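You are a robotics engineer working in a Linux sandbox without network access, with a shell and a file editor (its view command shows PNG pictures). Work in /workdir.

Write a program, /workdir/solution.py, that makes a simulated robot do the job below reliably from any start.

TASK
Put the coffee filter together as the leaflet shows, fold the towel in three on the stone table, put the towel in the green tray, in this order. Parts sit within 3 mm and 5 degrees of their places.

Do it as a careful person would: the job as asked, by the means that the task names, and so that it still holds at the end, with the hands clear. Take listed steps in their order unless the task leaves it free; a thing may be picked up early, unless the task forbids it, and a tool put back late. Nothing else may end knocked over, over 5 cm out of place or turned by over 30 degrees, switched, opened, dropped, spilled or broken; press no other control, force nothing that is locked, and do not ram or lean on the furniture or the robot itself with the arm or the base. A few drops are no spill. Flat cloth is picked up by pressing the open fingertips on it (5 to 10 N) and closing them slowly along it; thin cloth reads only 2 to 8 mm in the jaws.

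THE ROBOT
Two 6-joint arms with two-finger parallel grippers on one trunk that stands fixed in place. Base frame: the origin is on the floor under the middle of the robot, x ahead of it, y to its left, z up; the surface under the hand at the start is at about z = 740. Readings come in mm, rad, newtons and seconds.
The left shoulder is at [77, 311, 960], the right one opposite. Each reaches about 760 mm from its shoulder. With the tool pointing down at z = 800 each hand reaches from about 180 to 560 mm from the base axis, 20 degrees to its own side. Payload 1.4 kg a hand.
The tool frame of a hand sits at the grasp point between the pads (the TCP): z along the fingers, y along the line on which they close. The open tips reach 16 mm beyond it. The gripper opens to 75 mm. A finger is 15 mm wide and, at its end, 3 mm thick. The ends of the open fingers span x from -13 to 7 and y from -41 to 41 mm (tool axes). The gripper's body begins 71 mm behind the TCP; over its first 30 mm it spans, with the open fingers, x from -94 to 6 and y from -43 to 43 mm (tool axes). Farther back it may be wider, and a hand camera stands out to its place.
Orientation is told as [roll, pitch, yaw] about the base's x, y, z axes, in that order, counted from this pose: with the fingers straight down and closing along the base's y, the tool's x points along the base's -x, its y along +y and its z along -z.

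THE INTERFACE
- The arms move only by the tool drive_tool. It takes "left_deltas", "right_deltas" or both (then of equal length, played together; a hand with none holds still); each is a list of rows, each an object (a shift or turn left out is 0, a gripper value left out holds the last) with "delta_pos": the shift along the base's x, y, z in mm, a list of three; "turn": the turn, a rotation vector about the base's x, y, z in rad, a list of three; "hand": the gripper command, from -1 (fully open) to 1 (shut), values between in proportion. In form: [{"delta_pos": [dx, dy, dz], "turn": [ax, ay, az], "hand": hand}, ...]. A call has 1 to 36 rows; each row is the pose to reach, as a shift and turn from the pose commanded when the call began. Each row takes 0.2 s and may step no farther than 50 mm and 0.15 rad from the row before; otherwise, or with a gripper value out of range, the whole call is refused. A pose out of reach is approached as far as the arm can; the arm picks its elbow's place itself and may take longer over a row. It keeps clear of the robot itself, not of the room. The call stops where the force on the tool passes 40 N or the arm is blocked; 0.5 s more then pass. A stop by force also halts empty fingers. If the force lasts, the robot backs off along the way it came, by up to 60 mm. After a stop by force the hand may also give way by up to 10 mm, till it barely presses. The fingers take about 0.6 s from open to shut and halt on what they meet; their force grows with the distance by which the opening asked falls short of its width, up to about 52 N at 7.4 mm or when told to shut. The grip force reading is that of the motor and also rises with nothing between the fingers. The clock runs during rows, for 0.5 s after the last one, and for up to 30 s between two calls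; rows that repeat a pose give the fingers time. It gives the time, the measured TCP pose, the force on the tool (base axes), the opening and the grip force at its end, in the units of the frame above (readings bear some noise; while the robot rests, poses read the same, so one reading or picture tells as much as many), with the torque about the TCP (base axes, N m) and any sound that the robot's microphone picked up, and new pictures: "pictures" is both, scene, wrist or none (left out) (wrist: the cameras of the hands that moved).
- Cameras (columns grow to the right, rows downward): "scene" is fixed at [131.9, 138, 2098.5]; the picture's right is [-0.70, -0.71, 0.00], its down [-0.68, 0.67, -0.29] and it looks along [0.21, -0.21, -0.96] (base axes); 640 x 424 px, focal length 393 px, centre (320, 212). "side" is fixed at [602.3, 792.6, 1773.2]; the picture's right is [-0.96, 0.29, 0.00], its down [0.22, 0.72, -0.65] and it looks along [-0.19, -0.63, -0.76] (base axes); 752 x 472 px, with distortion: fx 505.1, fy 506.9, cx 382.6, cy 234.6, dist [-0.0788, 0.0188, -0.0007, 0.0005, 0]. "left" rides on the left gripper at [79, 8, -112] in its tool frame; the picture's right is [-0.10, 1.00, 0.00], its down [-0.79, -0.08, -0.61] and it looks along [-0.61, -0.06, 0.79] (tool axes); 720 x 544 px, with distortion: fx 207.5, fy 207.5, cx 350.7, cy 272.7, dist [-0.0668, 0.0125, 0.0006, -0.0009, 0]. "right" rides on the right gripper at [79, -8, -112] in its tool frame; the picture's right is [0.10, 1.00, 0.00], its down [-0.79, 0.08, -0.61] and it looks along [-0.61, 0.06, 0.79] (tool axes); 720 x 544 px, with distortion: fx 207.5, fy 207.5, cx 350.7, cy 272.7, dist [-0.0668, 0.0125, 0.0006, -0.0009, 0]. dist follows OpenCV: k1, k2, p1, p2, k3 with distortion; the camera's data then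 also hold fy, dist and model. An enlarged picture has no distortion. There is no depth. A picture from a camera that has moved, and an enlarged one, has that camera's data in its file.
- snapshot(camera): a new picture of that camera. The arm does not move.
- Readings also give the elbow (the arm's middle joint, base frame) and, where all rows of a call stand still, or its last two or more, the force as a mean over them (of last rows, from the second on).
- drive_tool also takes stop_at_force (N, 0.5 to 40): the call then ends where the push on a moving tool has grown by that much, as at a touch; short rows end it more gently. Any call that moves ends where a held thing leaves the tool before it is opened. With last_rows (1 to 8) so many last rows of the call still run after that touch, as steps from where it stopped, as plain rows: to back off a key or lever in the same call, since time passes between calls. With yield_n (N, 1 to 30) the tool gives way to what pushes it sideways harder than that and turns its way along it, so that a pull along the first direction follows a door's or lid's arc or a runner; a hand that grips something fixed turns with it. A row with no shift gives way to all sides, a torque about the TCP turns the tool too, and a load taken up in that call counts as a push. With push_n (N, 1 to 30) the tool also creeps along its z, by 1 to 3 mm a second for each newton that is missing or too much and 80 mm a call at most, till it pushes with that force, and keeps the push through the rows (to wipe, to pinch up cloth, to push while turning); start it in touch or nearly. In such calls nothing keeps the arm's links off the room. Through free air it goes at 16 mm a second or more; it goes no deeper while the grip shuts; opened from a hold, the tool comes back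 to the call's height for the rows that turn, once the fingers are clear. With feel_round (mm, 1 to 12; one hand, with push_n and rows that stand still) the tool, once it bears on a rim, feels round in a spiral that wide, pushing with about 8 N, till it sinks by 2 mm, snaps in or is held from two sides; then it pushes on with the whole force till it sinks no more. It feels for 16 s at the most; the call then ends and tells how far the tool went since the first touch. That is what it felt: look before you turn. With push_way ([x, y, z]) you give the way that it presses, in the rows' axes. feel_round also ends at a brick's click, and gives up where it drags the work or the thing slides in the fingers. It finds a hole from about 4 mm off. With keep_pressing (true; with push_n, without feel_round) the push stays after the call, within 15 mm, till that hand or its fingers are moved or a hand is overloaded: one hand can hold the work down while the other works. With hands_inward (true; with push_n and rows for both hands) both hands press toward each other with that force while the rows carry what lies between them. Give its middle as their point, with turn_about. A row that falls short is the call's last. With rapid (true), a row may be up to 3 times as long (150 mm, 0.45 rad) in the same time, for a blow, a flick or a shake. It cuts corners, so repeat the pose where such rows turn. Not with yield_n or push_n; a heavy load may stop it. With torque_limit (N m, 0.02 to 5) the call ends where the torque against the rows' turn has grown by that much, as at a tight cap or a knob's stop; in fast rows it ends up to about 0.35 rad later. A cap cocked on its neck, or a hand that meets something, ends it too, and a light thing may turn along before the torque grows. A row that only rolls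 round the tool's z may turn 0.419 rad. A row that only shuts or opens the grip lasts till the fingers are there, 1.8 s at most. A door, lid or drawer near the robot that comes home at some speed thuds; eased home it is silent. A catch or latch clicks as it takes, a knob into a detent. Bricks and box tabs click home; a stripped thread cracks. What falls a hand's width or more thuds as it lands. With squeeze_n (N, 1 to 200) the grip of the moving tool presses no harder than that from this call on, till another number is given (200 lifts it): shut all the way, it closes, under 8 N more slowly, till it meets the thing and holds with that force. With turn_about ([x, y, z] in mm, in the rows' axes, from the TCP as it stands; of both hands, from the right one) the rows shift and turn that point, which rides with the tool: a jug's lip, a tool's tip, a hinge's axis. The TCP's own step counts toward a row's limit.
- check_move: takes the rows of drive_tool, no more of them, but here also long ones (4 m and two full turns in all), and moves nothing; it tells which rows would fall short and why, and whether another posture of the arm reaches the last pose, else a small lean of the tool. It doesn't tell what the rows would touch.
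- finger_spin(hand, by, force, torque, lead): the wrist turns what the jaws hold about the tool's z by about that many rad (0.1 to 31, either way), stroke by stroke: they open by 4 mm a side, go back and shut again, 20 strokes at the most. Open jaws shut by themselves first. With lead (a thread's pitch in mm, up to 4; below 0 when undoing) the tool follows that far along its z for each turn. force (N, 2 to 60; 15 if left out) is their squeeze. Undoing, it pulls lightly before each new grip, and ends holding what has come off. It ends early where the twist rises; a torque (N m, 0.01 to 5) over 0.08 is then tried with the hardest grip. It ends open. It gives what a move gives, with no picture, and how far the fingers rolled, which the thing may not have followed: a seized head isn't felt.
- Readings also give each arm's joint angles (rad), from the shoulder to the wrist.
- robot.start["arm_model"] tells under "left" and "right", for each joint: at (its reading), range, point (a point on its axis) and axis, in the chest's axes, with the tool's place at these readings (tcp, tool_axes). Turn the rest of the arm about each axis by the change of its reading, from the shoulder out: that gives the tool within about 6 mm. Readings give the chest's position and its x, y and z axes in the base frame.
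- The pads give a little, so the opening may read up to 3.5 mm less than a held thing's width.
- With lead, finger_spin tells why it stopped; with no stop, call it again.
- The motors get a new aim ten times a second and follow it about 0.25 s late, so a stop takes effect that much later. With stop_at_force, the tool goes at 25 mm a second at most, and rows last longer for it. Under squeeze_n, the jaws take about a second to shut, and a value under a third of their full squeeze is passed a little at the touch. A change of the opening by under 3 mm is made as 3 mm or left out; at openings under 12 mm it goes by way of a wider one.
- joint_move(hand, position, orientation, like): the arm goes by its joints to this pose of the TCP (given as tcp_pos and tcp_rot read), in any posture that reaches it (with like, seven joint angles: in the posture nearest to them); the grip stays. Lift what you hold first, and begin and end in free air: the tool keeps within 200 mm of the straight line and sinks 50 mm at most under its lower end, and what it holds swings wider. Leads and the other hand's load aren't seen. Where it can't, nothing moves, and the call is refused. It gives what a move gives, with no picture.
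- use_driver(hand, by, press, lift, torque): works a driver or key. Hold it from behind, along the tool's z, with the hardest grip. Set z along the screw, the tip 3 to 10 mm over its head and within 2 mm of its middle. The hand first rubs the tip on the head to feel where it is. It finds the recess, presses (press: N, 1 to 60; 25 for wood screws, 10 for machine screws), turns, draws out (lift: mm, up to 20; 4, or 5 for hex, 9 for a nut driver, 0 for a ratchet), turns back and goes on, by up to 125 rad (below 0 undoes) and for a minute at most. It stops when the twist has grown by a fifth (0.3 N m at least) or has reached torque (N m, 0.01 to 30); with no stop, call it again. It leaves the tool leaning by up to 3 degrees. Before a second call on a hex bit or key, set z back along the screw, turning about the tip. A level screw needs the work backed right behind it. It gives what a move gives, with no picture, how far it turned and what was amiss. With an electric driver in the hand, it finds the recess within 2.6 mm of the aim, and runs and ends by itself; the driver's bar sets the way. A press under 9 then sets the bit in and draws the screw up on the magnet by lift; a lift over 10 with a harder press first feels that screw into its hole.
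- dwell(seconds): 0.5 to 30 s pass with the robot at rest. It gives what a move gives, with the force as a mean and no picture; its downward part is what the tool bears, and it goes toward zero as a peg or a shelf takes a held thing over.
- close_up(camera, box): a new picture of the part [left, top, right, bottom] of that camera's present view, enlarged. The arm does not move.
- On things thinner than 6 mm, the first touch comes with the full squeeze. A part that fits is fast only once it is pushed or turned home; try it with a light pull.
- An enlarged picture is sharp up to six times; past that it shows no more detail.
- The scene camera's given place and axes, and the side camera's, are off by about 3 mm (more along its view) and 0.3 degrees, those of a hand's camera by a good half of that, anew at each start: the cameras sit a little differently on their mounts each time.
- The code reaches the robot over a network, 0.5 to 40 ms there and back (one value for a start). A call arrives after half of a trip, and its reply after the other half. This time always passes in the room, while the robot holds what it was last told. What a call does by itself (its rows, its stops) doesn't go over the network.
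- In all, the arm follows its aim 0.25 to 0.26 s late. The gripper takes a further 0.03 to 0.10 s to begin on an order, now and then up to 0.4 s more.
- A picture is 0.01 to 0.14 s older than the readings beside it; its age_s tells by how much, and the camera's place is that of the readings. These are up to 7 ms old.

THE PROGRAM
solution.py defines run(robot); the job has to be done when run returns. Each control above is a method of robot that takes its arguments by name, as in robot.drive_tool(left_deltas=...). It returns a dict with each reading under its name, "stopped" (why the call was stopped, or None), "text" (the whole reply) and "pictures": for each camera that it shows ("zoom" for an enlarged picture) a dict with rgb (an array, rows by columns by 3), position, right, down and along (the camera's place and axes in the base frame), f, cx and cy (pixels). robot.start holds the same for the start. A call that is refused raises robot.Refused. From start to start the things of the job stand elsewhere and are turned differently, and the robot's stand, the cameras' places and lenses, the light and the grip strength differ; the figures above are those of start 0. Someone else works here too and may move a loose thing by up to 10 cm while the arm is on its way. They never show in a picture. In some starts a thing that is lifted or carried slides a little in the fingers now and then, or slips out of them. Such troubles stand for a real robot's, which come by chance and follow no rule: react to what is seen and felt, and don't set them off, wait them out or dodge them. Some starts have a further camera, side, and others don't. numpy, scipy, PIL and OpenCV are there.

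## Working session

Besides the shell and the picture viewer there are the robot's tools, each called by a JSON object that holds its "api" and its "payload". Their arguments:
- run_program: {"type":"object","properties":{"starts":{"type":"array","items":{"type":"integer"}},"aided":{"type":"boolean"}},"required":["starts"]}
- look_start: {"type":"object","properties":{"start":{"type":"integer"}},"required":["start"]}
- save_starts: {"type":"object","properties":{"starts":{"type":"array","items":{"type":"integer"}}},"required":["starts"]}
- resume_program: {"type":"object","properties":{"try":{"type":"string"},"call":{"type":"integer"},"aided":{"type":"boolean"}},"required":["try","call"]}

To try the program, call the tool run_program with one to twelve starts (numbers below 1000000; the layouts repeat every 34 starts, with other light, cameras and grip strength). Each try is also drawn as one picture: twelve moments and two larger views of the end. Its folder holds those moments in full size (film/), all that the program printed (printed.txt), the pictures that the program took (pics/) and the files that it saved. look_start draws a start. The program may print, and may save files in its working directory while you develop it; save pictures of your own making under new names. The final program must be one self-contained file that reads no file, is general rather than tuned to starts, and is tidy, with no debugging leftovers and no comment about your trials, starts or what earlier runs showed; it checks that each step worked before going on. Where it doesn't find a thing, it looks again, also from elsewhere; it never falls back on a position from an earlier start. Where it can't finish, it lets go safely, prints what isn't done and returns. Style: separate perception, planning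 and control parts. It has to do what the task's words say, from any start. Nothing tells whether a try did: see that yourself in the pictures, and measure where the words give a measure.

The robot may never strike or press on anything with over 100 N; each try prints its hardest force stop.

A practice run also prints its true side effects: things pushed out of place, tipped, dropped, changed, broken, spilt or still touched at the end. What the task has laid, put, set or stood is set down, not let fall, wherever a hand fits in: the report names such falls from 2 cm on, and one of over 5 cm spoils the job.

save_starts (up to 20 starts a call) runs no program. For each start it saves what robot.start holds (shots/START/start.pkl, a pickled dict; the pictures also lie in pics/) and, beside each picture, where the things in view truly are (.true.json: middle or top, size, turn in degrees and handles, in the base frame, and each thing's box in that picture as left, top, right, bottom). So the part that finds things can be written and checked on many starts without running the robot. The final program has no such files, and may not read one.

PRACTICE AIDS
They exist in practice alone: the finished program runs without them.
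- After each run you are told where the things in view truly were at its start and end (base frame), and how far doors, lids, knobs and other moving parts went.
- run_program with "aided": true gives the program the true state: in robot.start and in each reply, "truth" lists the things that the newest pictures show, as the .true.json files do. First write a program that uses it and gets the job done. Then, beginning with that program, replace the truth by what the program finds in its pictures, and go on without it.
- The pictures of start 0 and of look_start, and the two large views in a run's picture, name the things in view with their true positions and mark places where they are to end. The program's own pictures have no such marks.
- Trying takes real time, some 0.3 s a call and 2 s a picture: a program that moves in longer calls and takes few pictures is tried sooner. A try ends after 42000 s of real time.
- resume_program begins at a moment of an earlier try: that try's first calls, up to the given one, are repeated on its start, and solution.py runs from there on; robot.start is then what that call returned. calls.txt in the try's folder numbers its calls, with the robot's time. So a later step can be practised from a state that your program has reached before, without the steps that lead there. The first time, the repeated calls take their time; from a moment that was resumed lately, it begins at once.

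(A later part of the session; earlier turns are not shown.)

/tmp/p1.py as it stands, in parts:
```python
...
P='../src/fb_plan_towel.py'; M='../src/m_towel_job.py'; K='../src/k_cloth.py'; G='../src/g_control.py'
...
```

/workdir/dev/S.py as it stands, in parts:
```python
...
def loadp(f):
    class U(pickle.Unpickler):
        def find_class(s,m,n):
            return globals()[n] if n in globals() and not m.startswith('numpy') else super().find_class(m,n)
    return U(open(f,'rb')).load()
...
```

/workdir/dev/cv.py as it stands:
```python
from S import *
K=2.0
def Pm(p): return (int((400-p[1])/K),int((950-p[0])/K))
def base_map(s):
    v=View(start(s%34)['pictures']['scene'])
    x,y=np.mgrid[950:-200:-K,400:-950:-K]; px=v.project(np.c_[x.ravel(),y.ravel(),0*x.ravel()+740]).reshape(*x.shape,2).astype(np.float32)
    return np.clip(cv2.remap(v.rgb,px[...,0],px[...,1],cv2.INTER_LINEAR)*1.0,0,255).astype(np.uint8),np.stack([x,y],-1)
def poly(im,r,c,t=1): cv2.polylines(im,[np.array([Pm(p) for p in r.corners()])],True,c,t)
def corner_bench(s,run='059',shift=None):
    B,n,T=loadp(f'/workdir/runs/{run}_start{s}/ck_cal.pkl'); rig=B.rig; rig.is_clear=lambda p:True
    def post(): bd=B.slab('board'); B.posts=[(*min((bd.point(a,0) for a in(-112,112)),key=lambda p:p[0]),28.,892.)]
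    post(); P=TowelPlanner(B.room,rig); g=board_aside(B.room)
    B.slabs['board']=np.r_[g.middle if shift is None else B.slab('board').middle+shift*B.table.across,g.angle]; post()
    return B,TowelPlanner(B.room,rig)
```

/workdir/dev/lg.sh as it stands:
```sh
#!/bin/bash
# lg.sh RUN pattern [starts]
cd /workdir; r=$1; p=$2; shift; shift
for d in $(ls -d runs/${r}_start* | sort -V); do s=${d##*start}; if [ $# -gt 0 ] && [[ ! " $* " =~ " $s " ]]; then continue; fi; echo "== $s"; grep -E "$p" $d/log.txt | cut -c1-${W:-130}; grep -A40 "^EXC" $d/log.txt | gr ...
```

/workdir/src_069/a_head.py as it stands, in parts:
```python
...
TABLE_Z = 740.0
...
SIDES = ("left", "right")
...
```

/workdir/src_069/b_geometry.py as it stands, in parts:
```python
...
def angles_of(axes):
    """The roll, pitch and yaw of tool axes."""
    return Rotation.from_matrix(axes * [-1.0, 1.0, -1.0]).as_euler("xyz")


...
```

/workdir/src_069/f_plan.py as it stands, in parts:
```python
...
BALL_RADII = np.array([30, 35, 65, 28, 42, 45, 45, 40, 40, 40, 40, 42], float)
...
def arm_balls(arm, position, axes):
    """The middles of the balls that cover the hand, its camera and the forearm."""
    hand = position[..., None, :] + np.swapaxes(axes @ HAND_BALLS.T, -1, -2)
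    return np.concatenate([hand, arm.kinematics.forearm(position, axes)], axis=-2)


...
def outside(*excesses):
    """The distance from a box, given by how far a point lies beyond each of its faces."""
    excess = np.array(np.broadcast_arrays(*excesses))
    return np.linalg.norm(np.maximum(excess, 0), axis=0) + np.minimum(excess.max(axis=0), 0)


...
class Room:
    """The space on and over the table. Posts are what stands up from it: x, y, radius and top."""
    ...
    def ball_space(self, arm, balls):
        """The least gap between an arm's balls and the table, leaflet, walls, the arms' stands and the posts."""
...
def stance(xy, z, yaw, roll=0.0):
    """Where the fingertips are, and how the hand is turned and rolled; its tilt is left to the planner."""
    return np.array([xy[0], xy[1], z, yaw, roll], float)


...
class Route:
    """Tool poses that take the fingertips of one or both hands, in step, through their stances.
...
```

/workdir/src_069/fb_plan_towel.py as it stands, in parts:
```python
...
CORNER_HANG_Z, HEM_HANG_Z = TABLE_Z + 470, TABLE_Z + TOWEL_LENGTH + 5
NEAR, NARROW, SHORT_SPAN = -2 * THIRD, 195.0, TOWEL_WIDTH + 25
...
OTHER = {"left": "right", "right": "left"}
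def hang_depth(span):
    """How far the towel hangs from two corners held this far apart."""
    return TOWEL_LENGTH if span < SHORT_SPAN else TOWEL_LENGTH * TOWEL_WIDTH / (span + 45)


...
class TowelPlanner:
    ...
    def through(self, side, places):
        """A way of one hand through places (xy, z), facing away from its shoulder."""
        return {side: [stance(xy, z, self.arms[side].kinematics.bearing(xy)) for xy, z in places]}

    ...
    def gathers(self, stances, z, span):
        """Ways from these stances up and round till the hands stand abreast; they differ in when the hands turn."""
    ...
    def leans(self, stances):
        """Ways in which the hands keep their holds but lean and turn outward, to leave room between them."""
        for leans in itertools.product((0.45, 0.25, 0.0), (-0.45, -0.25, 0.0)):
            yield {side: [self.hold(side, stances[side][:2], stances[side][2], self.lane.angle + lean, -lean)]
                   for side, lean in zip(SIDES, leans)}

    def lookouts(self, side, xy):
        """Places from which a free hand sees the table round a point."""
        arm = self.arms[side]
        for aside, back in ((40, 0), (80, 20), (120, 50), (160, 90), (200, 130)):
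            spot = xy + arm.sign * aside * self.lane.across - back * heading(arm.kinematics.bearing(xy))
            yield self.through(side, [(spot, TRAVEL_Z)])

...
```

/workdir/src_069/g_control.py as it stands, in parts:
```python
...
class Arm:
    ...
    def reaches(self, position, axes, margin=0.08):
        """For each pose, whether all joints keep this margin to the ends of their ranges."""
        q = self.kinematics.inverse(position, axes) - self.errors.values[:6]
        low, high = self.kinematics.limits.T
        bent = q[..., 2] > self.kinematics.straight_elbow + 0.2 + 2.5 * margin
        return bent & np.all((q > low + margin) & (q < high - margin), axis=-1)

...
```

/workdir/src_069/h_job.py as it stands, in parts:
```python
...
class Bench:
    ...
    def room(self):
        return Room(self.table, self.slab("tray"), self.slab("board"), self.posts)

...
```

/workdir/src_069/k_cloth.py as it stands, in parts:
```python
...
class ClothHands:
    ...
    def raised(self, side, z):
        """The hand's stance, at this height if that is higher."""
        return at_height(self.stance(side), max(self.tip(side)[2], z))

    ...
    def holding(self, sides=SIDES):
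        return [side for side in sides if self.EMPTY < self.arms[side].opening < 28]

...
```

```bash
cd /workdir/dev; cat t86.py | head -20; W=200 ./lg.sh 069 '^(LANE|TROUBLE|PACKET|DONE|Not done)' 252 286 304 372 406; for r in 066 067 068; do W=150 ./lg.sh $r '^(LANE \(|TROUBLE|PACKET|DONE)' 48 66 82 100 116 134 150 168 202 236 270 14 32; done 2>&1 | cut -c1-150 | head -120
```

```text
from cv import *
def report(P):
    L=P.lane; out=[]
    for span in (250,330,412):
        w=next((w for w in P.lays(span) if P.fits(w)),None)
        out.append(w and (int(L.local(w['left'][0])[0]),*((L.local(w['left'][1])+L.local(w['right'][1]))/2).round().astype(int).tolist(),int(w['left'][1][2]-740)))
    w=next((w for w in P.forward_lays(245) if P.fits(w)),None)
    return out,w and [int(L.local(p)[0]) for p in w['left']],{k:v is not None for k,v in P.tail_lines.items()}
for s in (48,66):
  for shift in ((170,185,200,230) if s==48 else (140,155,170)):
    B,P=corner_bench(s,shift=shift); print(s,shift,P.lane and (P.lane.middle,round(P.lane.angle,2),report(P)))
B,P=corner_bench(66,shift=160)
for w,L in sorted(P.slanting_lanes(),key=by_worth,reverse=True)[:24]:
    P.lane=L; P.tail_lines={s:P.tail_line(s) for s in SIDES}
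    print(int(w),L.middle,round(L.angle,1),P.fits(P.abreast(((45, 0, HEM_HANG_Z, NARROW), (10, 0, TABLE_Z, NARROW + 40), (-2 * THIRD, 0, TABLE_Z + 1, NARROW)))),report(P))
== 252
LANE None
LANE (array([ 500., -140.]), 0.5, {'left': (array([520.7, -94.5]), array([ 245.2, -167.3])), 'right': (array([287.7, -85.1]), array([ 265.1, -369.2]))})
TROUBLE #458 there is no clear way for the hands run>from_one_hand>carry
TROUBLE #773 the hands have no room to lay the towel run>from_both_hands>lift>go>first_fit
TROUBLE #851 there is no clear way for the hands run>from_one_hand>carry
TROUBLE #879 the hands have no room to lay the towel run>from_both_hands>lift>go>first_fit
TROUBLE #995 the hands have no room to lay the towel run>from_both_hands>change_hold>go>first_fit
TROUBLE #1103 the hands have no room to lay the towel run>from_both_hands>lift>go>first_fit
TROUBLE #1168 there is no clear way for the hands run>from_one_hand>carry
run>run>run>attempt>run>from_table>dev_sv>    if self.rig.robot.t>DEV.get('limit',1e9): raise SystemError('time')>SystemError: time>
== 286
LANE None
LANE (array([460., -40.]), 0.7000000000000001, {'left': (array([479.3, -62.9]), array([ 223.8, -189.1])), 'right': (array([299. , -97.2]), array([ 333.3, -380.1]))})
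TROUBLE #426 the hands have no room to lay the towel run>from_one_hand>go>first_fit
TROUBLE #443 the hands have no room to lay the towel run>from_one_hand>go>first_fit
PACKET #720 t1097 flaw 14 true [ 4 10  4  8] hems 271 279 288 x 138 out 446 at [-15 446] z 26
LANE (array([460., -40.]), 0.7000000000000001, {'left': (array([479.3, -62.9]), array([ 223.8, -189.1])), 'right': (array([299. , -97.2]), array([ 333.3, -380.1]))})
TROUBLE #1300 the hands have no room to lay the towel run>from_one_hand>go>first_fit
TROUBLE #1350 the hands have no room to lay the towel run>from_both_hands>lift>go>first_fit
run>run>run>attempt>run>from_table>dev_sv>    if self.rig.robot.t>DEV.get('limit',1e9): raise SystemError('time')>SystemError: time>
== 304
LANE None
LANE (array([ 520., -100.]), 0.7000000000000001, {'left': (array([ 520., -100.]), array([ 264.4, -226.1])), 'right': (array([ 420.2, -105.6]), array([ 454.5, -388.6]))})
TROUBLE #426 the hands have no room to lay the towel run>from_one_hand>go>first_fit
PACKET #578 t762 flaw 25 true [18 12  5 15] hems 258 277 287 x 135 out 352 at [ 91 329] z 7
PACKET #595 t795 flaw 24 true [18 12  5 15] hems 258 277 288 x 135 out 145 at [ -4 167] z 7
PACKET #618 t835 flaw 16 true [15  7  5 16] hems 269 285 287 x 136 out -6 at [-14 -10] z 12
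PACKET #639 t872 flaw 16 true [15  8  5 16] hems 268 285 287 x 136 out 509 at [178 487] z 13
DONE t989 towel 669
== 372
LANE None
LANE (array([ 500., -120.]), 0.7000000000000001, {'left': (array([511.3, -71.3]), array([ 255.7, -197.4])), 'right': (array([430.8, -99.9]), array([ 465.1, -382.8]))})
TROUBLE #430 the hands have no room to lay the towel run>from_both_hands>lift>go>first_fit
TROUBLE #450 the hands have no room to lay the towel run>from_one_hand>go>first_fit
TROUBLE #663 the hands have no room to lay the towel run>from_one_hand>go>first_fit
TROUBLE #814 the hands have no room to lay the towel run>from_one_hand>go>first_fit
TROUBLE #906 the hands have no room to lay the towel run>from_one_hand>go>first_fit
TROUBLE #923 the hands have no room to lay the towel run>from_one_hand>go>first_fit
TROUBLE #1048 there is no clear way for the hands run>from_one_hand>carry
TROUBLE #1090 the hands have no room to lay the towel run>from_one_hand>go>first_fit
TROUBLE #1121 the hands have no room to lay the towel run>from_one_hand>go>first_fit
TROUBLE #1258 the hands have no room to lay the towel run>from_one_hand>go>first_fit
TROUBLE #1305 the hands have no room to lay the towel run>from_one_hand>go>first_fit
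TROUBLE #1318 there is no clear way for the hands run>from_one_hand>carry
TROUBLE #1342 there is no clear way for the hands run>from_one_hand>carry
Not done: fold the towel and put it in the tray. Reason: there is no clear way for the hands.
DONE t2343 towel 2040
== 406
LANE None
LANE (array([ 520., -100.]), 0.7000000000000001, {'left': (array([ 520., -100.]), array([ 264.4, -226.1])), 'right': (array([ 420.2, -105.6]), array([ 454.5, -388.6]))})
PACKET #593 t749 flaw 16 true [15  8  1 24] hems 276 266 297 x 139 out 345 at [ 23 342] z 26
PACKET #610 t782 flaw 16 true [15  8  1 24] hems 276 266 297 x 139 out 158 at [ 33 178] z 26
LANE (array([ 520., -100.]), 0.7000000000000001, {'left': (array([ 520., -100.]), array([ 264.4, -226.1])), 'right': (array([ 420.2, -105.6]), array([ 454.5, -388.6]))})
PACKET #835 t1255 flaw 17 true [ 5  8 12  8] hems 277 284 303 x 138 out 371 at [-88 379] z 7
LANE (array([ 520., -100.]), 0.7000000000000001, {'left': (array([ 520., -100.]), array([ 264.4, -226.1])), 'right': (array([ 420.2, -105.6]), array([ 454.5, -388.6]))})
TROUBLE #958 there is no clear way for the hands run>from_one_hand>carry
TROUBLE #989 the hands have no room to lay the towel run>from_both_hands>lift>go>first_fit
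TROUBLE #1296 there is no clear way for the hands run>from_one_hand>carry
TROUBLE #1310 the hands have no room to lay the towel run>from_one_hand>go>first_fit
run>run>run>attempt>run>from_table>dev_sv>    if self.rig.robot.t>DEV.get('limit',1e9): raise SystemError('time')>SystemError: time>
== 100
LANE (array([ 520., -180.]), 0.5, {'left': None, 'right': (array([ 406.6, -139.4]), array([ 384.1, -423.5]))})
DONE 292.9
== 202
LANE (array([ 520., -180.]), 0.5, {'left': None, 'right': (array([ 371.5, -158.5]), array([ 349. , -442.7]))})
TROUBLE #693 the hands have no room to lay the towel run>from_both_hands>lift>go>first_fit
TROUBLE #791 the hands have no room to lay the towel run>from_both_hands>lift>go>first_fit
PACKET #842 t930 flaw 52 true [ 9 18 20 16] hems 267 259 304 x 168 out 352 at [ 87 321] z 14
TROUBLE #970 the hands have no room to lay the towel run>from_both_hands>lift>go>first_fit
TROUBLE #1143 the hands have no room to lay the towel run>from_both_hands>lift>go>first_fit
TROUBLE #1231 the hands have no room to lay the towel run>from_both_hands>lift>go>first_fit
TROUBLE #1359 the hands have no room to lay the towel run>from_both_hands>lift>go>first_fit
TROUBLE #1451 the hands have no room to lay the towel run>from_both_hands>lift>go>first_fit
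TROUBLE #1484 the hands have no room to lay the towel run>from_table>survey>look_again>go>first_fit
TROUBLE #1513 the hands have no room to lay the towel run>from_table>survey>look_again>go>first_fit
TROUBLE #1542 the hands have no room to lay the towel run>from_table>survey>look_again>go>first_fit
TROUBLE #1571 the hands have no room to lay the towel run>from_table>survey>look_again>go>first_fit
TROUBLE #1600 the hands have no room to lay the towel run>from_table>survey>look_again>go>first_fit
TROUBLE #1629 the hands have no room to lay the towel run>from_table>survey>look_again>go>first_fit
DONE t2290 towel 1783
== 236
DONE t187 towel 187
== 116
LANE (array([ 460., -180.]), 0.0, {'left': (array([ 340., -240.]), array([388.4,  40.9])), 'right': (array([300., -90.]), array([ 207.9, -359.7]))})
TROUBLE #457 the hands have no room to lay the towel run>from_both_hands>lift>go>first_fit
PACKET #992 t1553 flaw 33 true [ 9  9  5 19] hems 282 261 294 x 136 out 410 at [-17 373] z 22
PACKET #1186 t1894 flaw 29 true [11 28 14 26] hems 271 267 291 x 131 out 438 at [-24 380] z 22
PACKET #1207 t1933 flaw 29 true [11 28 14 26] hems 271 267 291 x 131 out 169 at [ 43 192] z 22
PACKET #1228 t1966 flaw 31 true [10 30 17 25] hems 270 267 292 x 131 out 156 at [ 46 181] z 24
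PACKET #1251 t2004 flaw 52 true [ 7 38 19 29] hems 267 252 295 x 133 out -17 at [ 4 -4] z 38
LANE (array([ 460., -180.]), 0.0, {'left': (array([ 340., -240.]), array([388.4,  40.9])), 'right': (array([300., -90.]), array([ 207.9, -359.7]))})
TROUBLE #1270 no hand can take the towel where it lies run>from_table>first_pinch
TROUBLE #1277 no hand can take the towel where it lies run>from_table>first_pinch
TROUBLE #1284 no hand can take the towel where it lies run>from_table>first_pinch
TROUBLE #1291 no hand can take the towel where it lies run>from_table>first_pinch
TROUBLE #1298 no hand can take the towel where it lies run>from_table>first_pinch
TROUBLE #1305 no hand can take the towel where it lies run>from_table>first_pinch
TROUBLE #1312 no hand can take the towel where it lies run>from_table>first_pinch
TROUBLE #1319 no hand can take the towel where it lies run>from_table>first_pinch
TROUBLE #1326 no hand can take the towel where it lies run>from_table>first_pinch
TROUBLE #1333 no hand can take the towel where it lies run>from_table>first_pinch
TROUBLE #1340 no hand can take the towel where it lies run>from_table>first_pinch
TROUBLE #1347 no hand can take the towel where it lies run>from_table>first_pinch
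DONE t2244 towel 2028
== 270
LANE (array([ 520., -180.]), 0.5, {'left': None, 'right': (array([ 406.6, -139.4]), array([ 384.1, -423.5]))})
TROUBLE #655 there is no clear way for the hands run>from_both_hands>change_hold>take>pinch>carry
TROUBLE #685 None 
TROUBLE #826 None 
LANE (array([ 520., -180.]), 0.5, {'left': None, 'right': (array([ 406.6, -139.4]), array([ 384.1, -423.5]))})
TROUBLE #874 None 
TROUBLE #1013 None 
TROUBLE #1105 None 
TROUBLE #1303 None 
TROUBLE #1637 None 
TROUBLE #1777 the hands have no room to lay the towel run>from_both_hands>lift>go>first_fit
TROUBLE #1820 None 
run>run>run>attempt>run>dev_g>    if J.rig.robot.t>DEV.get('limit',1e9)+60: raise SystemError('time')>SystemError: time>
```

```bash
cd /workdir/dev; cat > t100.py <<'E'
from cv import *
def why(P,ways,step=40.,bt=0.1):
    r=Route(P.room,P.arms,ways,step,bt); out=['lack %.0f gap %.0f'%(r.lack,r.arm_gap)]
    for side,(p,R) in r.poses.items():
        arm=P.arms[side]; b=arm_balls(arm,p,R); sp=np.nan_to_num(P.room.ball_space(arm,b),nan=99); spb=np.nan_to_num(Room(P.room.table,P.room.tray,P.room.board,[]).ball_space(arm,b),nan=99); re=arm.reaches(p,R); r0=arm.reaches(p,R,0.)
        bad=np.where((sp<14)|~re)[0]
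        if len(bad): out.append(f"{side} bad {bad.tolist()[:1]}..{bad.tolist()[-1:]}/{len(p)} at {p[bad[0]].astype(int)} space {sp.min():.0f} bare {spb.min():.0f} unreach {(~re).sum()} hard {(~r0).sum()}")
    return ' | '.join(out)
def load(s,n,run='069'):
    J=loadp(f'/workdir/runs/{run}_start{s}/trouble_{n}.pkl'); J.rig.is_clear=lambda p:True; return J,J.planner,J.hands
if __name__=='__main__':
  for s in (252,286,304,372,406):
    for l in open(f'/workdir/runs/069_start{s}/log.txt'):
        if not l.startswith('TROUBLE'): continue
        n=int(l.split()[1][1:]); kind=l.split()[-1]; J,P,H=load(s,n); held=H.holding()
        print('==',s,n,kind,held,{k:np.round(H.stance(k),1).tolist() for k in SIDES})
        if 'from_one_hand>go' in kind:
            for side in (held or SIDES):
                first,last=P.tail_lines[side]; spot=first+.25*(last-first)
                for w in P.lookouts(OTHER[side],spot): print('    ',OTHER[side],why(P,w,45.))
        elif 'from_one_hand>carry' in kind:
            side=held[0]; first,last=P.tail_lines[side]
            print('    ',why(P,{side: [H.raised(side, TABLE_Z + 160)] + P.through(side, [(first, CORNER_HANG_Z)])[side]}))
        elif 'lift' in kind:
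            ws=list(P.gathers({k:H.stance(k) for k in SIDES}, TABLE_Z + hang_depth(J.span) + 25, max(J.span - 20, NARROW)))
            w=min(ws,key=lambda w:Route(P.room,P.arms,w,40.).lack); print('    span',int(J.span),why(P,w))
        else:
            w=list(P.leans({k:H.stance(k) for k in SIDES}))[-1]; print('    ',why(P,w))
E
python3 t100.py 2>&1 | cut -c1-230
```

```text
== 252 458 run>from_one_hand>carry ['left'] {'left': [234.7, -173.0, 744.7, 0.4, -0.1], 'right': [179.0, -327.7, 1014.5, 0.0, 0.0]}
     lack 28 gap 14 | left bad [4]..[5]/15 at [ 250 -167  940] space -11 bare -11 unreach 2 hard 0
== 252 773 run>from_both_hands>lift>go>first_fit ['left', 'right'] {'left': [200.4, -60.4, 778.8, 0.8, -0.3], 'right': [385.1, -129.7, 739.9, 1.1, 0.0]}
    span 195 lack 0 gap 66
== 252 851 run>from_one_hand>carry ['right'] {'left': [183.4, 331.6, 1021.4, 0.0, -0.0], 'right': [561.0, -97.3, 737.3, -1.6, -0.0]}
     lack 103 gap 246 | right bad [4]..[12]/28 at [ 561 -102  915] space 71 bare 71 unreach 9 hard 8
== 252 879 run>from_both_hands>lift>go>first_fit ['left', 'right'] {'left': [188.9, -119.0, 745.1, -0.3, -0.1], 'right': [267.6, -368.0, 897.9, -0.3, 0.0]}
    span 340 lack 1 gap 96 | left bad [0]..[2]/15 at [ 193 -118  793] space 13 bare 13 unreach 0 hard 0
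== 252 995 run>from_both_hands>change_hold>go>first_fit ['left', 'right'] {'left': [190.3, -163.5, 847.7, 0.5, -0.6], 'right': [348.1, -436.3, 851.8, 0.5, 0.0]}
     lack 2 gap 251 | left bad [0]..[0]/1 at [ 189 -154  861] space 12 bare 12 unreach 0 hard 0
== 252 1103 run>from_both_hands>lift>go>first_fit ['left', 'right'] {'left': [199.0, -103.4, 778.6, 0.8, -0.3], 'right': [406.3, -110.6, 738.2, 1.6, 0.1]}
    span 195 lack 0 gap 34
== 252 1168 run>from_one_hand>carry ['left'] {'left': [268.3, -188.9, 745.6, -3.1, 0.0], 'right': [182.6, -327.9, 1017.7, -0.0, 0.0]}
     lack 103 gap -3 | left bad [3]..[12]/27 at [ 268 -188  916] space -3 bare -3 unreach 10 hard 7
== 286 426 run>from_one_hand>go>first_fit ['left'] {'left': [223.6, -186.3, 872.6, -1.2, 0.0], 'right': [178.5, -331.0, 1015.9, -0.0, -0.0]}
     right lack 67 gap -50
     right lack 61 gap -44
     right lack 44 gap -27
     right lack 23 gap -6
     right lack 10 gap 7
== 286 443 run>from_one_hand>go>first_fit ['left'] {'left': [223.0, -184.5, 850.6, -1.2, 0.0], 'right': [178.8, -331.1, 1015.9, -0.0, -0.0]}
     right lack 54 gap -37
     right lack 51 gap -34
     right lack 39 gap -22
     right lack 27 gap -10
     right lack 10 gap 7
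== 286 1300 run>from_one_hand>go>first_fit ['left'] {'left': [223.2, -187.2, 940.7, -1.2, 0.0], 'right': [179.1, -329.6, 1016.8, -0.0, -0.0]}
     right lack 74 gap -57
     right lack 58 gap -41
     right lack 35 gap -18
     right lack 18 gap -1
     right lack 11 gap 6
== 286 1350 run>from_both_hands>lift>go>first_fit ['left', 'right'] {'left': [198.6, -118.8, 782.0, 0.7, -0.3], 'right': [390.8, -105.6, 742.0, 1.7, 0.0]}
    span 195 lack 0 gap 32
== 304 426 run>from_one_hand>go>first_fit ['left'] {'left': [262.0, -223.9, 847.3, -1.2, 0.0], 'right': [180.3, -326.9, 1016.2, -0.0, 0.0]}
     right lack 58 gap -41
     right lack 50 gap -33
     right lack 36 gap -19
     right lack 18 gap -1
     right lack 8 gap 9
== 372 430 run>from_both_hands>lift>go>first_fit ['left', 'right'] {'left': [206.8, -160.1, 775.0, 0.7, -0.5], 'right': [404.5, -160.0, 741.4, 1.4, 0.0]}
    span 195 lack 0 gap 57
== 372 450 run>from_one_hand>go>first_fit ['left'] {'left': [254.8, -200.1, 849.9, -1.2, 0.0], 'right': [180.9, -327.5, 1017.6, 0.0, -0.0]}
     right lack 55 gap -38
     right lack 53 gap -36
     right lack 43 gap -26
     right lack 28 gap -11
     right lack 11 gap 6
== 372 663 run>from_one_hand>go>first_fit ['left'] {'left': [254.8, -191.6, 932.7, -1.2, -0.0], 'right': [181.2, -326.5, 1014.1, -0.0, 0.0]}
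     right lack 75 gap -58
     right lack 71 gap -54
     right lack 45 gap -28
     right lack 21 gap -4
     right lack 8 gap 9
== 372 814 run>from_one_hand>go>first_fit ['left'] {'left': [253.4, -195.6, 875.8, -1.2, 0.0], 'right': [180.6, -331.0, 1011.2, -0.0, 0.0]}
     right lack 81 gap -64
     right lack 68 gap -51
     right lack 47 gap -30
     right lack 31 gap -14
     right lack 19 gap -2
== 372 906 run>from_one_hand>go>first_fit ['left'] {'left': [253.5, -194.3, 873.8, -1.2, 0.0], 'right': [178.1, -330.7, 1015.7, 0.0, 0.0]}
     right lack 82 gap -65
     right lack 68 gap -51
     right lack 47 gap -30
     right lack 32 gap -15
     right lack 19 gap -2
== 372 923 run>from_one_hand>go>first_fit ['left'] {'left': [254.2, -195.1, 904.5, -1.2, -0.0], 'right': [178.5, -329.6, 1015.4, 0.0, 0.0]}
     right lack 64 gap -47
     right lack 62 gap -45
     right lack 43 gap -26
     right lack 32 gap -15
     right lack 18 gap -1
== 372 1048 run>from_one_hand>carry ['left'] {'left': [424.8, -127.7, 745.4, -2.2, 0.1], 'right': [176.9, -330.7, 1012.6, 0.0, 0.0]}
     lack 103 gap 282 | left bad [2]..[3]/19 at [ 432 -114  867] space 39 bare 39 unreach 2 hard 1
== 372 1090 run>from_one_hand>go>first_fit ['left'] {'left': [250.3, -194.3, 896.0, -1.2, -0.0], 'right': [186.8, -328.1, 1015.5, -0.0, 0.0]}
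     right lack 63 gap -46
     right lack 55 gap -38
     right lack 41 gap -24
     right lack 31 gap -14
     right lack 17 gap -0
== 372 1121 run>from_one_hand>go>first_fit ['left'] {'left': [251.9, -192.2, 881.7, -1.2, 0.0], 'right': [178.2, -328.5, 1019.1, -0.0, -0.0]}
     right lack 82 gap -65
     right lack 68 gap -51
     right lack 47 gap -30
     right lack 34 gap -17
     right lack 21 gap -4
== 372 1258 run>from_one_hand>go>first_fit ['left'] {'left': [255.2, -193.6, 913.2, -1.2, -0.0], 'right': [175.2, -326.0, 1014.3, 0.0, 0.0]}
     right lack 66 gap -49
     right lack 67 gap -50
     right lack 44 gap -27
     right lack 33 gap -16
     right lack 19 gap -2
== 372 1305 run>from_one_hand>go>first_fit ['left'] {'left': [250.1, -192.5, 857.5, -1.2, 0.0], 'right': [183.3, -330.2, 1016.7, 0.0, 0.0]}
     right lack 68 gap -51
     right lack 61 gap -44
     right lack 43 gap -26
     right lack 23 gap -6
     right lack 11 gap 6
== 372 1318 run>from_one_hand>carry ['left'] {'left': [473.6, -71.3, 744.3, -2.1, 0.1], 'right': [182.7, -331.1, 1016.9, 0.0, 0.0]}
     lack 103 gap 303 | left bad [1]..[3]/18 at [477 -61 834] space 9 bare 94 unreach 3 hard 1
== 372 1342 run>from_one_hand>carry ['right'] {'left': [180.4, 327.2, 1015.0, -0.0, -0.0], 'right': [511.2, -92.7, 742.5, 2.0, 0.1]}
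     lack 103 gap 401 | right bad [1]..[6]/19 at [514 -97 836] space 60 bare 99 unreach 6 hard 5
== 406 958 run>from_one_hand>carry ['left'] {'left': [428.6, -137.4, 739.8, -2.8, 0.1], 'right': [176.4, -327.7, 1015.9, 0.0, -0.0]}
     lack 103 gap 94 | left bad [4]..[11]/25 at [ 426 -136  916] space 79 bare 79 unreach 8 hard 8
== 406 989 run>from_both_hands>lift>go>first_fit ['left', 'right'] {'left': [238.6, -195.3, 851.2, 0.7, -0.6], 'right': [391.6, -165.0, 743.9, 1.5, 0.0]}
    span 195 lack 1 gap 43 | left bad [3]..[3]/15 at [ 218 -190  903] space 13 bare 13 unreach 0 hard 0
== 406 1296 run>from_one_hand>carry ['left'] {'left': [455.8, -43.8, 737.5, -2.2, 0.1], 'right': [181.5, -328.6, 1015.4, 0.0, -0.0]}
     lack 103 gap 286 | left bad [3]..[6]/20 at [461 -34 880] space 34 bare 99 unreach 4 hard 2
== 406 1310 run>from_one_hand>go>first_fit ['left'] {'left': [260.0, -221.7, 929.4, -1.2, -0.0], 'right': [181.6, -328.4, 1015.4, 0.0, -0.0]}
     right lack 73 gap -56
     right lack 67 gap -50
     right lack 45 gap -28
     right lack 23 gap -6
     right lack 11 gap 6
```

```bash
cd /workdir/dev; grep -h -i "short" ../runs/069_start{252,286,372}/log.txt | cut -c1-260 | sort | uniq -c | sort -rn | head -20; grep -B14 "TROUBLE #773" ../runs/069_start252/log.txt | cut -c1-250; sed -n 1,40p harness.py | cut -c1-260
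```

```text
      1 #971 t=1494/3646 l[7] [195.5, -104.6, 800.6] F[0.1, 1.1, 0.4] op 45.2  left hand out of reach, approached as far as the arm can: row 1 (row 1: the arm would meet the robot's body; short by 5.0 mm and 0.087 rad) stops so far: 3 stopped in row 1 (left hand): the
      1 #969 t=1492/3640 l[7] [195.2, -105.2, 801.1] F[-0.4, 2.3, 0.3] op 3.8 r[7] [368.2, -420.3, 796.4] F[-0.2, 0.1, -1.8] op 1.8  left hand out of reach, approached as far as the arm can: row 1 (row 1: the arm would meet the robot's body; short by 5.0 mm and 0.035 
      1 #966 t=1490/3632 l[23] [194.8, -100.2, 800.8] F[0.1, -0.7, 1.8] op 3.8 r[23] [363.6, -416.1, 795.9] F[2.0, -1.2, -1.4] op 1.8  left hand out of reach, approached as far as the arm can: row 23 (row 23: the arm would meet the robot's body; short by 12.0 mm and 0
      1 #943 t=1444/3483 l[5] [210.5, -79.0, 791.7] F[0.3, -0.3, -0.1] op 45.4  left hand out of reach, approached as far as the arm can: row 1 (row 1: the arm would meet the robot's body; short by 10.0 mm and 0.052 rad) stops so far: 2 stopped in row 1 (left hand): t
      1 #919 t=1396/3328 l[7] [185.5, -148.5, 872.9] F[1.7, -3.5, -1.6] op 44.8  left hand out of reach, approached as far as the arm can: row 5 (row 5: the arm would meet the robot's body; short by 5.0 mm and 0.052 rad) stops so far: 1
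      1 #780 t=1137/2872 l[7] [202.2, -168.6, 809.0] F[-1.3, 0.4, 0.8] op 3.1 r[7] [403.7, -412.4, 796.2] F[-3.3, 1.1, 0.6] op 1.9  left hand out of reach, approached as far as the arm can: row 1 (row 1: the arm would meet the robot's body; short by 4.0 mm and 0.017 r
      1 #777 t=1135/2864 l[23] [201.4, -165.2, 807.1] F[-0.6, -0.4, 0.4] op 3.1 r[23] [397.5, -410.6, 796.9] F[3.6, -0.1, -1.7] op 1.9  left hand out of reach, approached as far as the arm can: row 23 (row 23: the arm would meet the robot's body; short by 9.0 mm and 0
      1 #773 check_move left hand would fall short: row 1 (row 1: the arm would meet the robot's body; short by 17.0 mm and 0.244 rad; another posture of the arm reaches the last pose)
      1 #772 check_move left hand would fall short: row 1 (row 1: the arm would meet the robot's body; short by 17.0 mm and 0.244 rad; another posture of the arm reaches the last pose)
      1 #771 check_move left hand would fall short: row 1 (row 1: the arm would meet the robot's body; short by 17.0 mm and 0.244 rad; another posture of the arm reaches the last pose)
      1 #770 check_move left hand would fall short: row 1 (row 1: the arm would meet the robot's body; short by 17.0 mm and 0.244 rad; another posture of the arm reaches the last pose)
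      1 #769 check_move left hand would fall short: row 1 (row 1: the arm would meet the robot's body; short by 17.0 mm and 0.244 rad; another posture of the arm reaches the last pose)
      1 #768 check_move left hand would fall short: row 1 (row 1: the arm would meet the robot's body; short by 17.0 mm and 0.244 rad; another posture of the arm reaches the last pose)
      1 #767 check_move left hand would fall short: row 1 (row 1: the arm would meet the robot's body; short by 17.0 mm and 0.244 rad; another posture of the arm reaches the last pose)
      1 #766 check_move left hand would fall short: row 1 (row 1: the arm would meet the robot's body; short by 17.0 mm and 0.244 rad; another posture of the arm reaches the last pose)
      1 #765 check_move left hand would fall short: row 1 (row 1: the arm would meet the robot's body; short by 17.0 mm and 0.244 rad; another posture of the arm reaches the last pose)
      1 #764 check_move left hand would fall short: row 1 (row 1: the arm would meet the robot's body; short by 17.0 mm and 0.244 rad; another posture of the arm reaches the last pose)
      1 #763 check_move left hand would fall short: row 1 (row 1: the arm would meet the robot's body; short by 17.0 mm and 0.244 rad; another posture of the arm reaches the last pose)
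      1 #762 check_move left hand would fall short: row 1 (row 1: the arm would meet the robot's body; short by 17.0 mm and 0.244 rad; another posture of the arm reaches the last pose)
      1 #761 check_move left hand would fall short: row 1 (row 1: the arm would meet the robot's body; short by 17.0 mm and 0.244 rad; another posture of the arm reaches the last pose)
#760 check_move left hand would fall short: row 1 (row 1: the arm would meet the robot's body; short by 17.0 mm and 0.244 rad; another posture of the arm reaches the last pose)
#761 check_move left hand would fall short: row 1 (row 1: the arm would meet the robot's body; short by 17.0 mm and 0.244 rad; another posture of the arm reaches the last pose)
#762 check_move left hand would fall short: row 1 (row 1: the arm would meet the robot's body; short by 17.0 mm and 0.244 rad; another posture of the arm reaches the last pose)
#763 check_move left hand would fall short: row 1 (row 1: the arm would meet the robot's body; short by 17.0 mm and 0.244 rad; another posture of the arm reaches the last pose)
#764 check_move left hand would fall short: row 1 (row 1: the arm would meet the robot's body; short by 17.0 mm and 0.244 rad; another posture of the arm reaches the last pose)
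#765 check_move left hand would fall short: row 1 (row 1: the arm would meet the robot's body; short by 17.0 mm and 0.244 rad; another posture of the arm reaches the last pose)
#766 check_move left hand would fall short: row 1 (row 1: the arm would meet the robot's body; short by 17.0 mm and 0.244 rad; another posture of the arm reaches the last pose)
#767 check_move left hand would fall short: row 1 (row 1: the arm would meet the robot's body; short by 17.0 mm and 0.244 rad; another posture of the arm reaches the last pose)
#768 check_move left hand would fall short: row 1 (row 1: the arm would meet the robot's body; short by 17.0 mm and 0.244 rad; another posture of the arm reaches the last pose)
#769 check_move left hand would fall short: row 1 (row 1: the arm would meet the robot's body; short by 17.0 mm and 0.244 rad; another posture of the arm reaches the last pose)
#770 check_move left hand would fall short: row 1 (row 1: the arm would meet the robot's body; short by 17.0 mm and 0.244 rad; another posture of the arm reaches the last pose)
#771 check_move left hand would fall short: row 1 (row 1: the arm would meet the robot's body; short by 17.0 mm and 0.244 rad; another posture of the arm reaches the last pose)
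#772 check_move left hand would fall short: row 1 (row 1: the arm would meet the robot's body; short by 17.0 mm and 0.244 rad; another posture of the arm reaches the last pose)
#773 check_move left hand would fall short: row 1 (row 1: the arm would meet the robot's body; short by 17.0 mm and 0.244 rad; another posture of the arm reaches the last pose)
TROUBLE #773 the hands have no room to lay the towel run>from_both_hands>lift>go>first_fit


# ---- development harness
import os, sys, time, pickle
np.set_printoptions(precision=1,suppress=True,linewidth=170)
def start_no(): return int(os.getcwd().split('_start')[1].split('_')[0])
def _register():
    import types
    m=types.ModuleType(__name__); m.__dict__.update(globals()); sys.modules[__name__]=m
class Spy:
    def __init__(s,robot):
        _register(); Spy.me=s
        s.r=robot; s.start=robot.start; s.Refused=robot.Refused; s.n=0; s.t0=time.time(); s.t=0
        s.truth={t['name']:t for t in robot.start.get('truth',[])}
        sys.stdout=open('log.txt','w',buffering=1)
    def __getattr__(s,name):
        if name.startswith('__'): raise AttributeError(name)
        def call(**kw):
            r=getattr(s.r,name)(**kw); s.n+=1; s.last=r; s.t=r.get('time_s',s.t)
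            for t in r.get('truth',[]): s.truth[t['name']]=t
            notes=[l for l in r.get('text','').split('\n') if not l.startswith(('time_s','left_','right_','chest','left joints allow','right joints allow','taken','every row')) and 'of its own' not in l and l.strip()]
            if name=='drive_tool':
                print('#%d t=%.0f/%.0f'%(s.n,s.t,time.time()-s.t0),*['%s[%d] %s F%s op %s'%(h[0],len(kw[h+'_deltas']),r[h+'_tcp_pos'],r[h+'_contact_force'],r[h+'_opening']) for h in SIDES if h+'_deltas' in kw],{k:v for k,v in kw.items() if 'deltas' not in k} o
            elif notes and name!='dwell': print('#%d'%s.n,name,*[n[:220] for n in notes])
            return r
        return call
def checkpoint(obj,rig,name):
    spy=rig.robot; rig.stand({'left':[None]}); rig.robot=None
    pickle.dump((obj,spy.n,spy.truth),open('ck_%s.pkl'%name,'wb')); rig.robot=spy; print('CHECKPOINT',name,spy.n)
def restore(robot,run,name):
    _register()
    obj,n,truth=pickle.load(open('/workdir/runs/%s_start%d/ck_%s.pkl'%(run,start_no(),name),'rb'))
    spy=Spy(robot); spy.n=n; spy.truth=truth; obj.rig.robot=spy; return obj
def side_view(spy,P,rad):
    if not hasattr(Spy,'sv'): Spy.sv=View(spy.start['pictures']['side'] if 'side' in spy.start.get('pictures',{}) else spy.snapshot(camera='side')['pictures']['side'])
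    v=Spy.sv; u=v.project(np.array(P,float)); h=v.size*np.clip(2*rad*v.focal[0]/norm(v.position-P)/v.size[1],1/6,.95)/2; u=np.clip(u,h,v.size-h)
    spy.close_up(camera='side',box=[int(a) for a in np.r_[u-h,u+h]])
```

```bash
cd /workdir/dev; cat > t101.py <<'E'
from t100 import *
for s,n in ((252,773),(252,1103),(286,1350),(372,430)):
    J,P,H=load(s,n); arm=P.arms['left']
    for pose in (arm.pose,arm.read_pose):
        b=arm_balls(arm,*pose); x,y,z=b.T; print(s,np.array(angles_of(pose[1])),(outside(x - 150, abs(y) - 420, z - 850)-BALL_RADII).astype(int),b[3].astype(int),(np.hypot(x,y)-BALL_RADII).min())
    w=next(iter(P.gathers({k:H.stance(k) for k in SIDES}, TABLE_Z + hang_depth(J.span) + 25, max(J.span - 20, NARROW)))); r=Route(P.room,P.arms,w,40.); b=arm_balls(arm,*r.poses['left']); print('   tilts',r.tilts['left'][:5],b[:4,3].astype(int).tolist())
E
python3 t101.py; grep -h "meet the robot" ../runs/05[0-9]_start*/log.txt ../runs/06[0-9]_start*/log.txt | grep -v check_move | wc -l;  grep -c "^#[0-9]* t=.*meet the robot" ../runs/05[0-9]_start*/log.txt ../runs/06[0-9]_start*/log.txt | grep -v ":0"
```

```text
252 [-0.19 -0.11  0.51] [ 18  26  19  16  68 106 142 304 264 224 185 103] [105 -85 894] 107.4598697770343
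252 [-0.2  -0.11  0.53] [ 22  29  21  16  69 106 141 302 263 223 185 105] [109 -89 894] 113.91596978016688
   tilts [0.1 0.1 0.1 0.1 0.1] [[110, -102, 910], [110, -101, 925], [110, -101, 958], [110, -101, 991]]
252 [-0.32 -0.01  0.49] [ 17  26  17  21  63  98 133 298 256 215 175 105] [ 107 -107  899] 123.71078416484295
252 [-0.32 -0.01  0.51] [ 20  29  18  20  63  98 132 296 255 214 174 105] [ 110 -112  898] 129.20768905937507
   tilts [0.1 0.1 0.1 0.1 0.1] [[110, -146, 912], [108, -144, 925], [108, -144, 958], [108, -144, 991]]
286 [-0.28  0.09  0.71] [ 17  24  17  33  63 100 134 294 254 214 175 105] [ 121 -137  911] 134.29943613730532
286 [-0.29  0.1   0.74] [ 23  30  22  36  68 103 138 294 254 215 177 110] [ 128 -141  914] 136.77634595535054
   tilts [0.1 0.1 0.1 0.1 0.1] [[104, -151, 910], [102, -151, 924], [101, -150, 956], [100, -148, 989]]
372 [-0.4   0.23  0.71] [ 25  33  15  30  54  83 113 282 238 194 153 100] [ 134 -156  908] 139.10759421247604
372 [-0.45  0.24  0.67] [ 22  30  14  36  54  83 112 281 238 195 153 102] [ 128 -162  914] 134.7208948104654
   tilts [-0.2  -0.15 -0.15 -0.15 -0.05] [[129, -159, 925], [121, -158, 936], [121, -157, 968], [120, -156, 1001]]
70
../runs/057_start181/log.txt:1
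../runs/064_start82/log.txt:1
../runs/067_start202/log.txt:12
../runs/068_start116/log.txt:2
../runs/068_start270/log.txt:7
../runs/069_start252/log.txt:28
../runs/069_start286/log.txt:6
../runs/069_start304/log.txt:1
../runs/069_start372/log.txt:4
../runs/069_start406/log.txt:8
```

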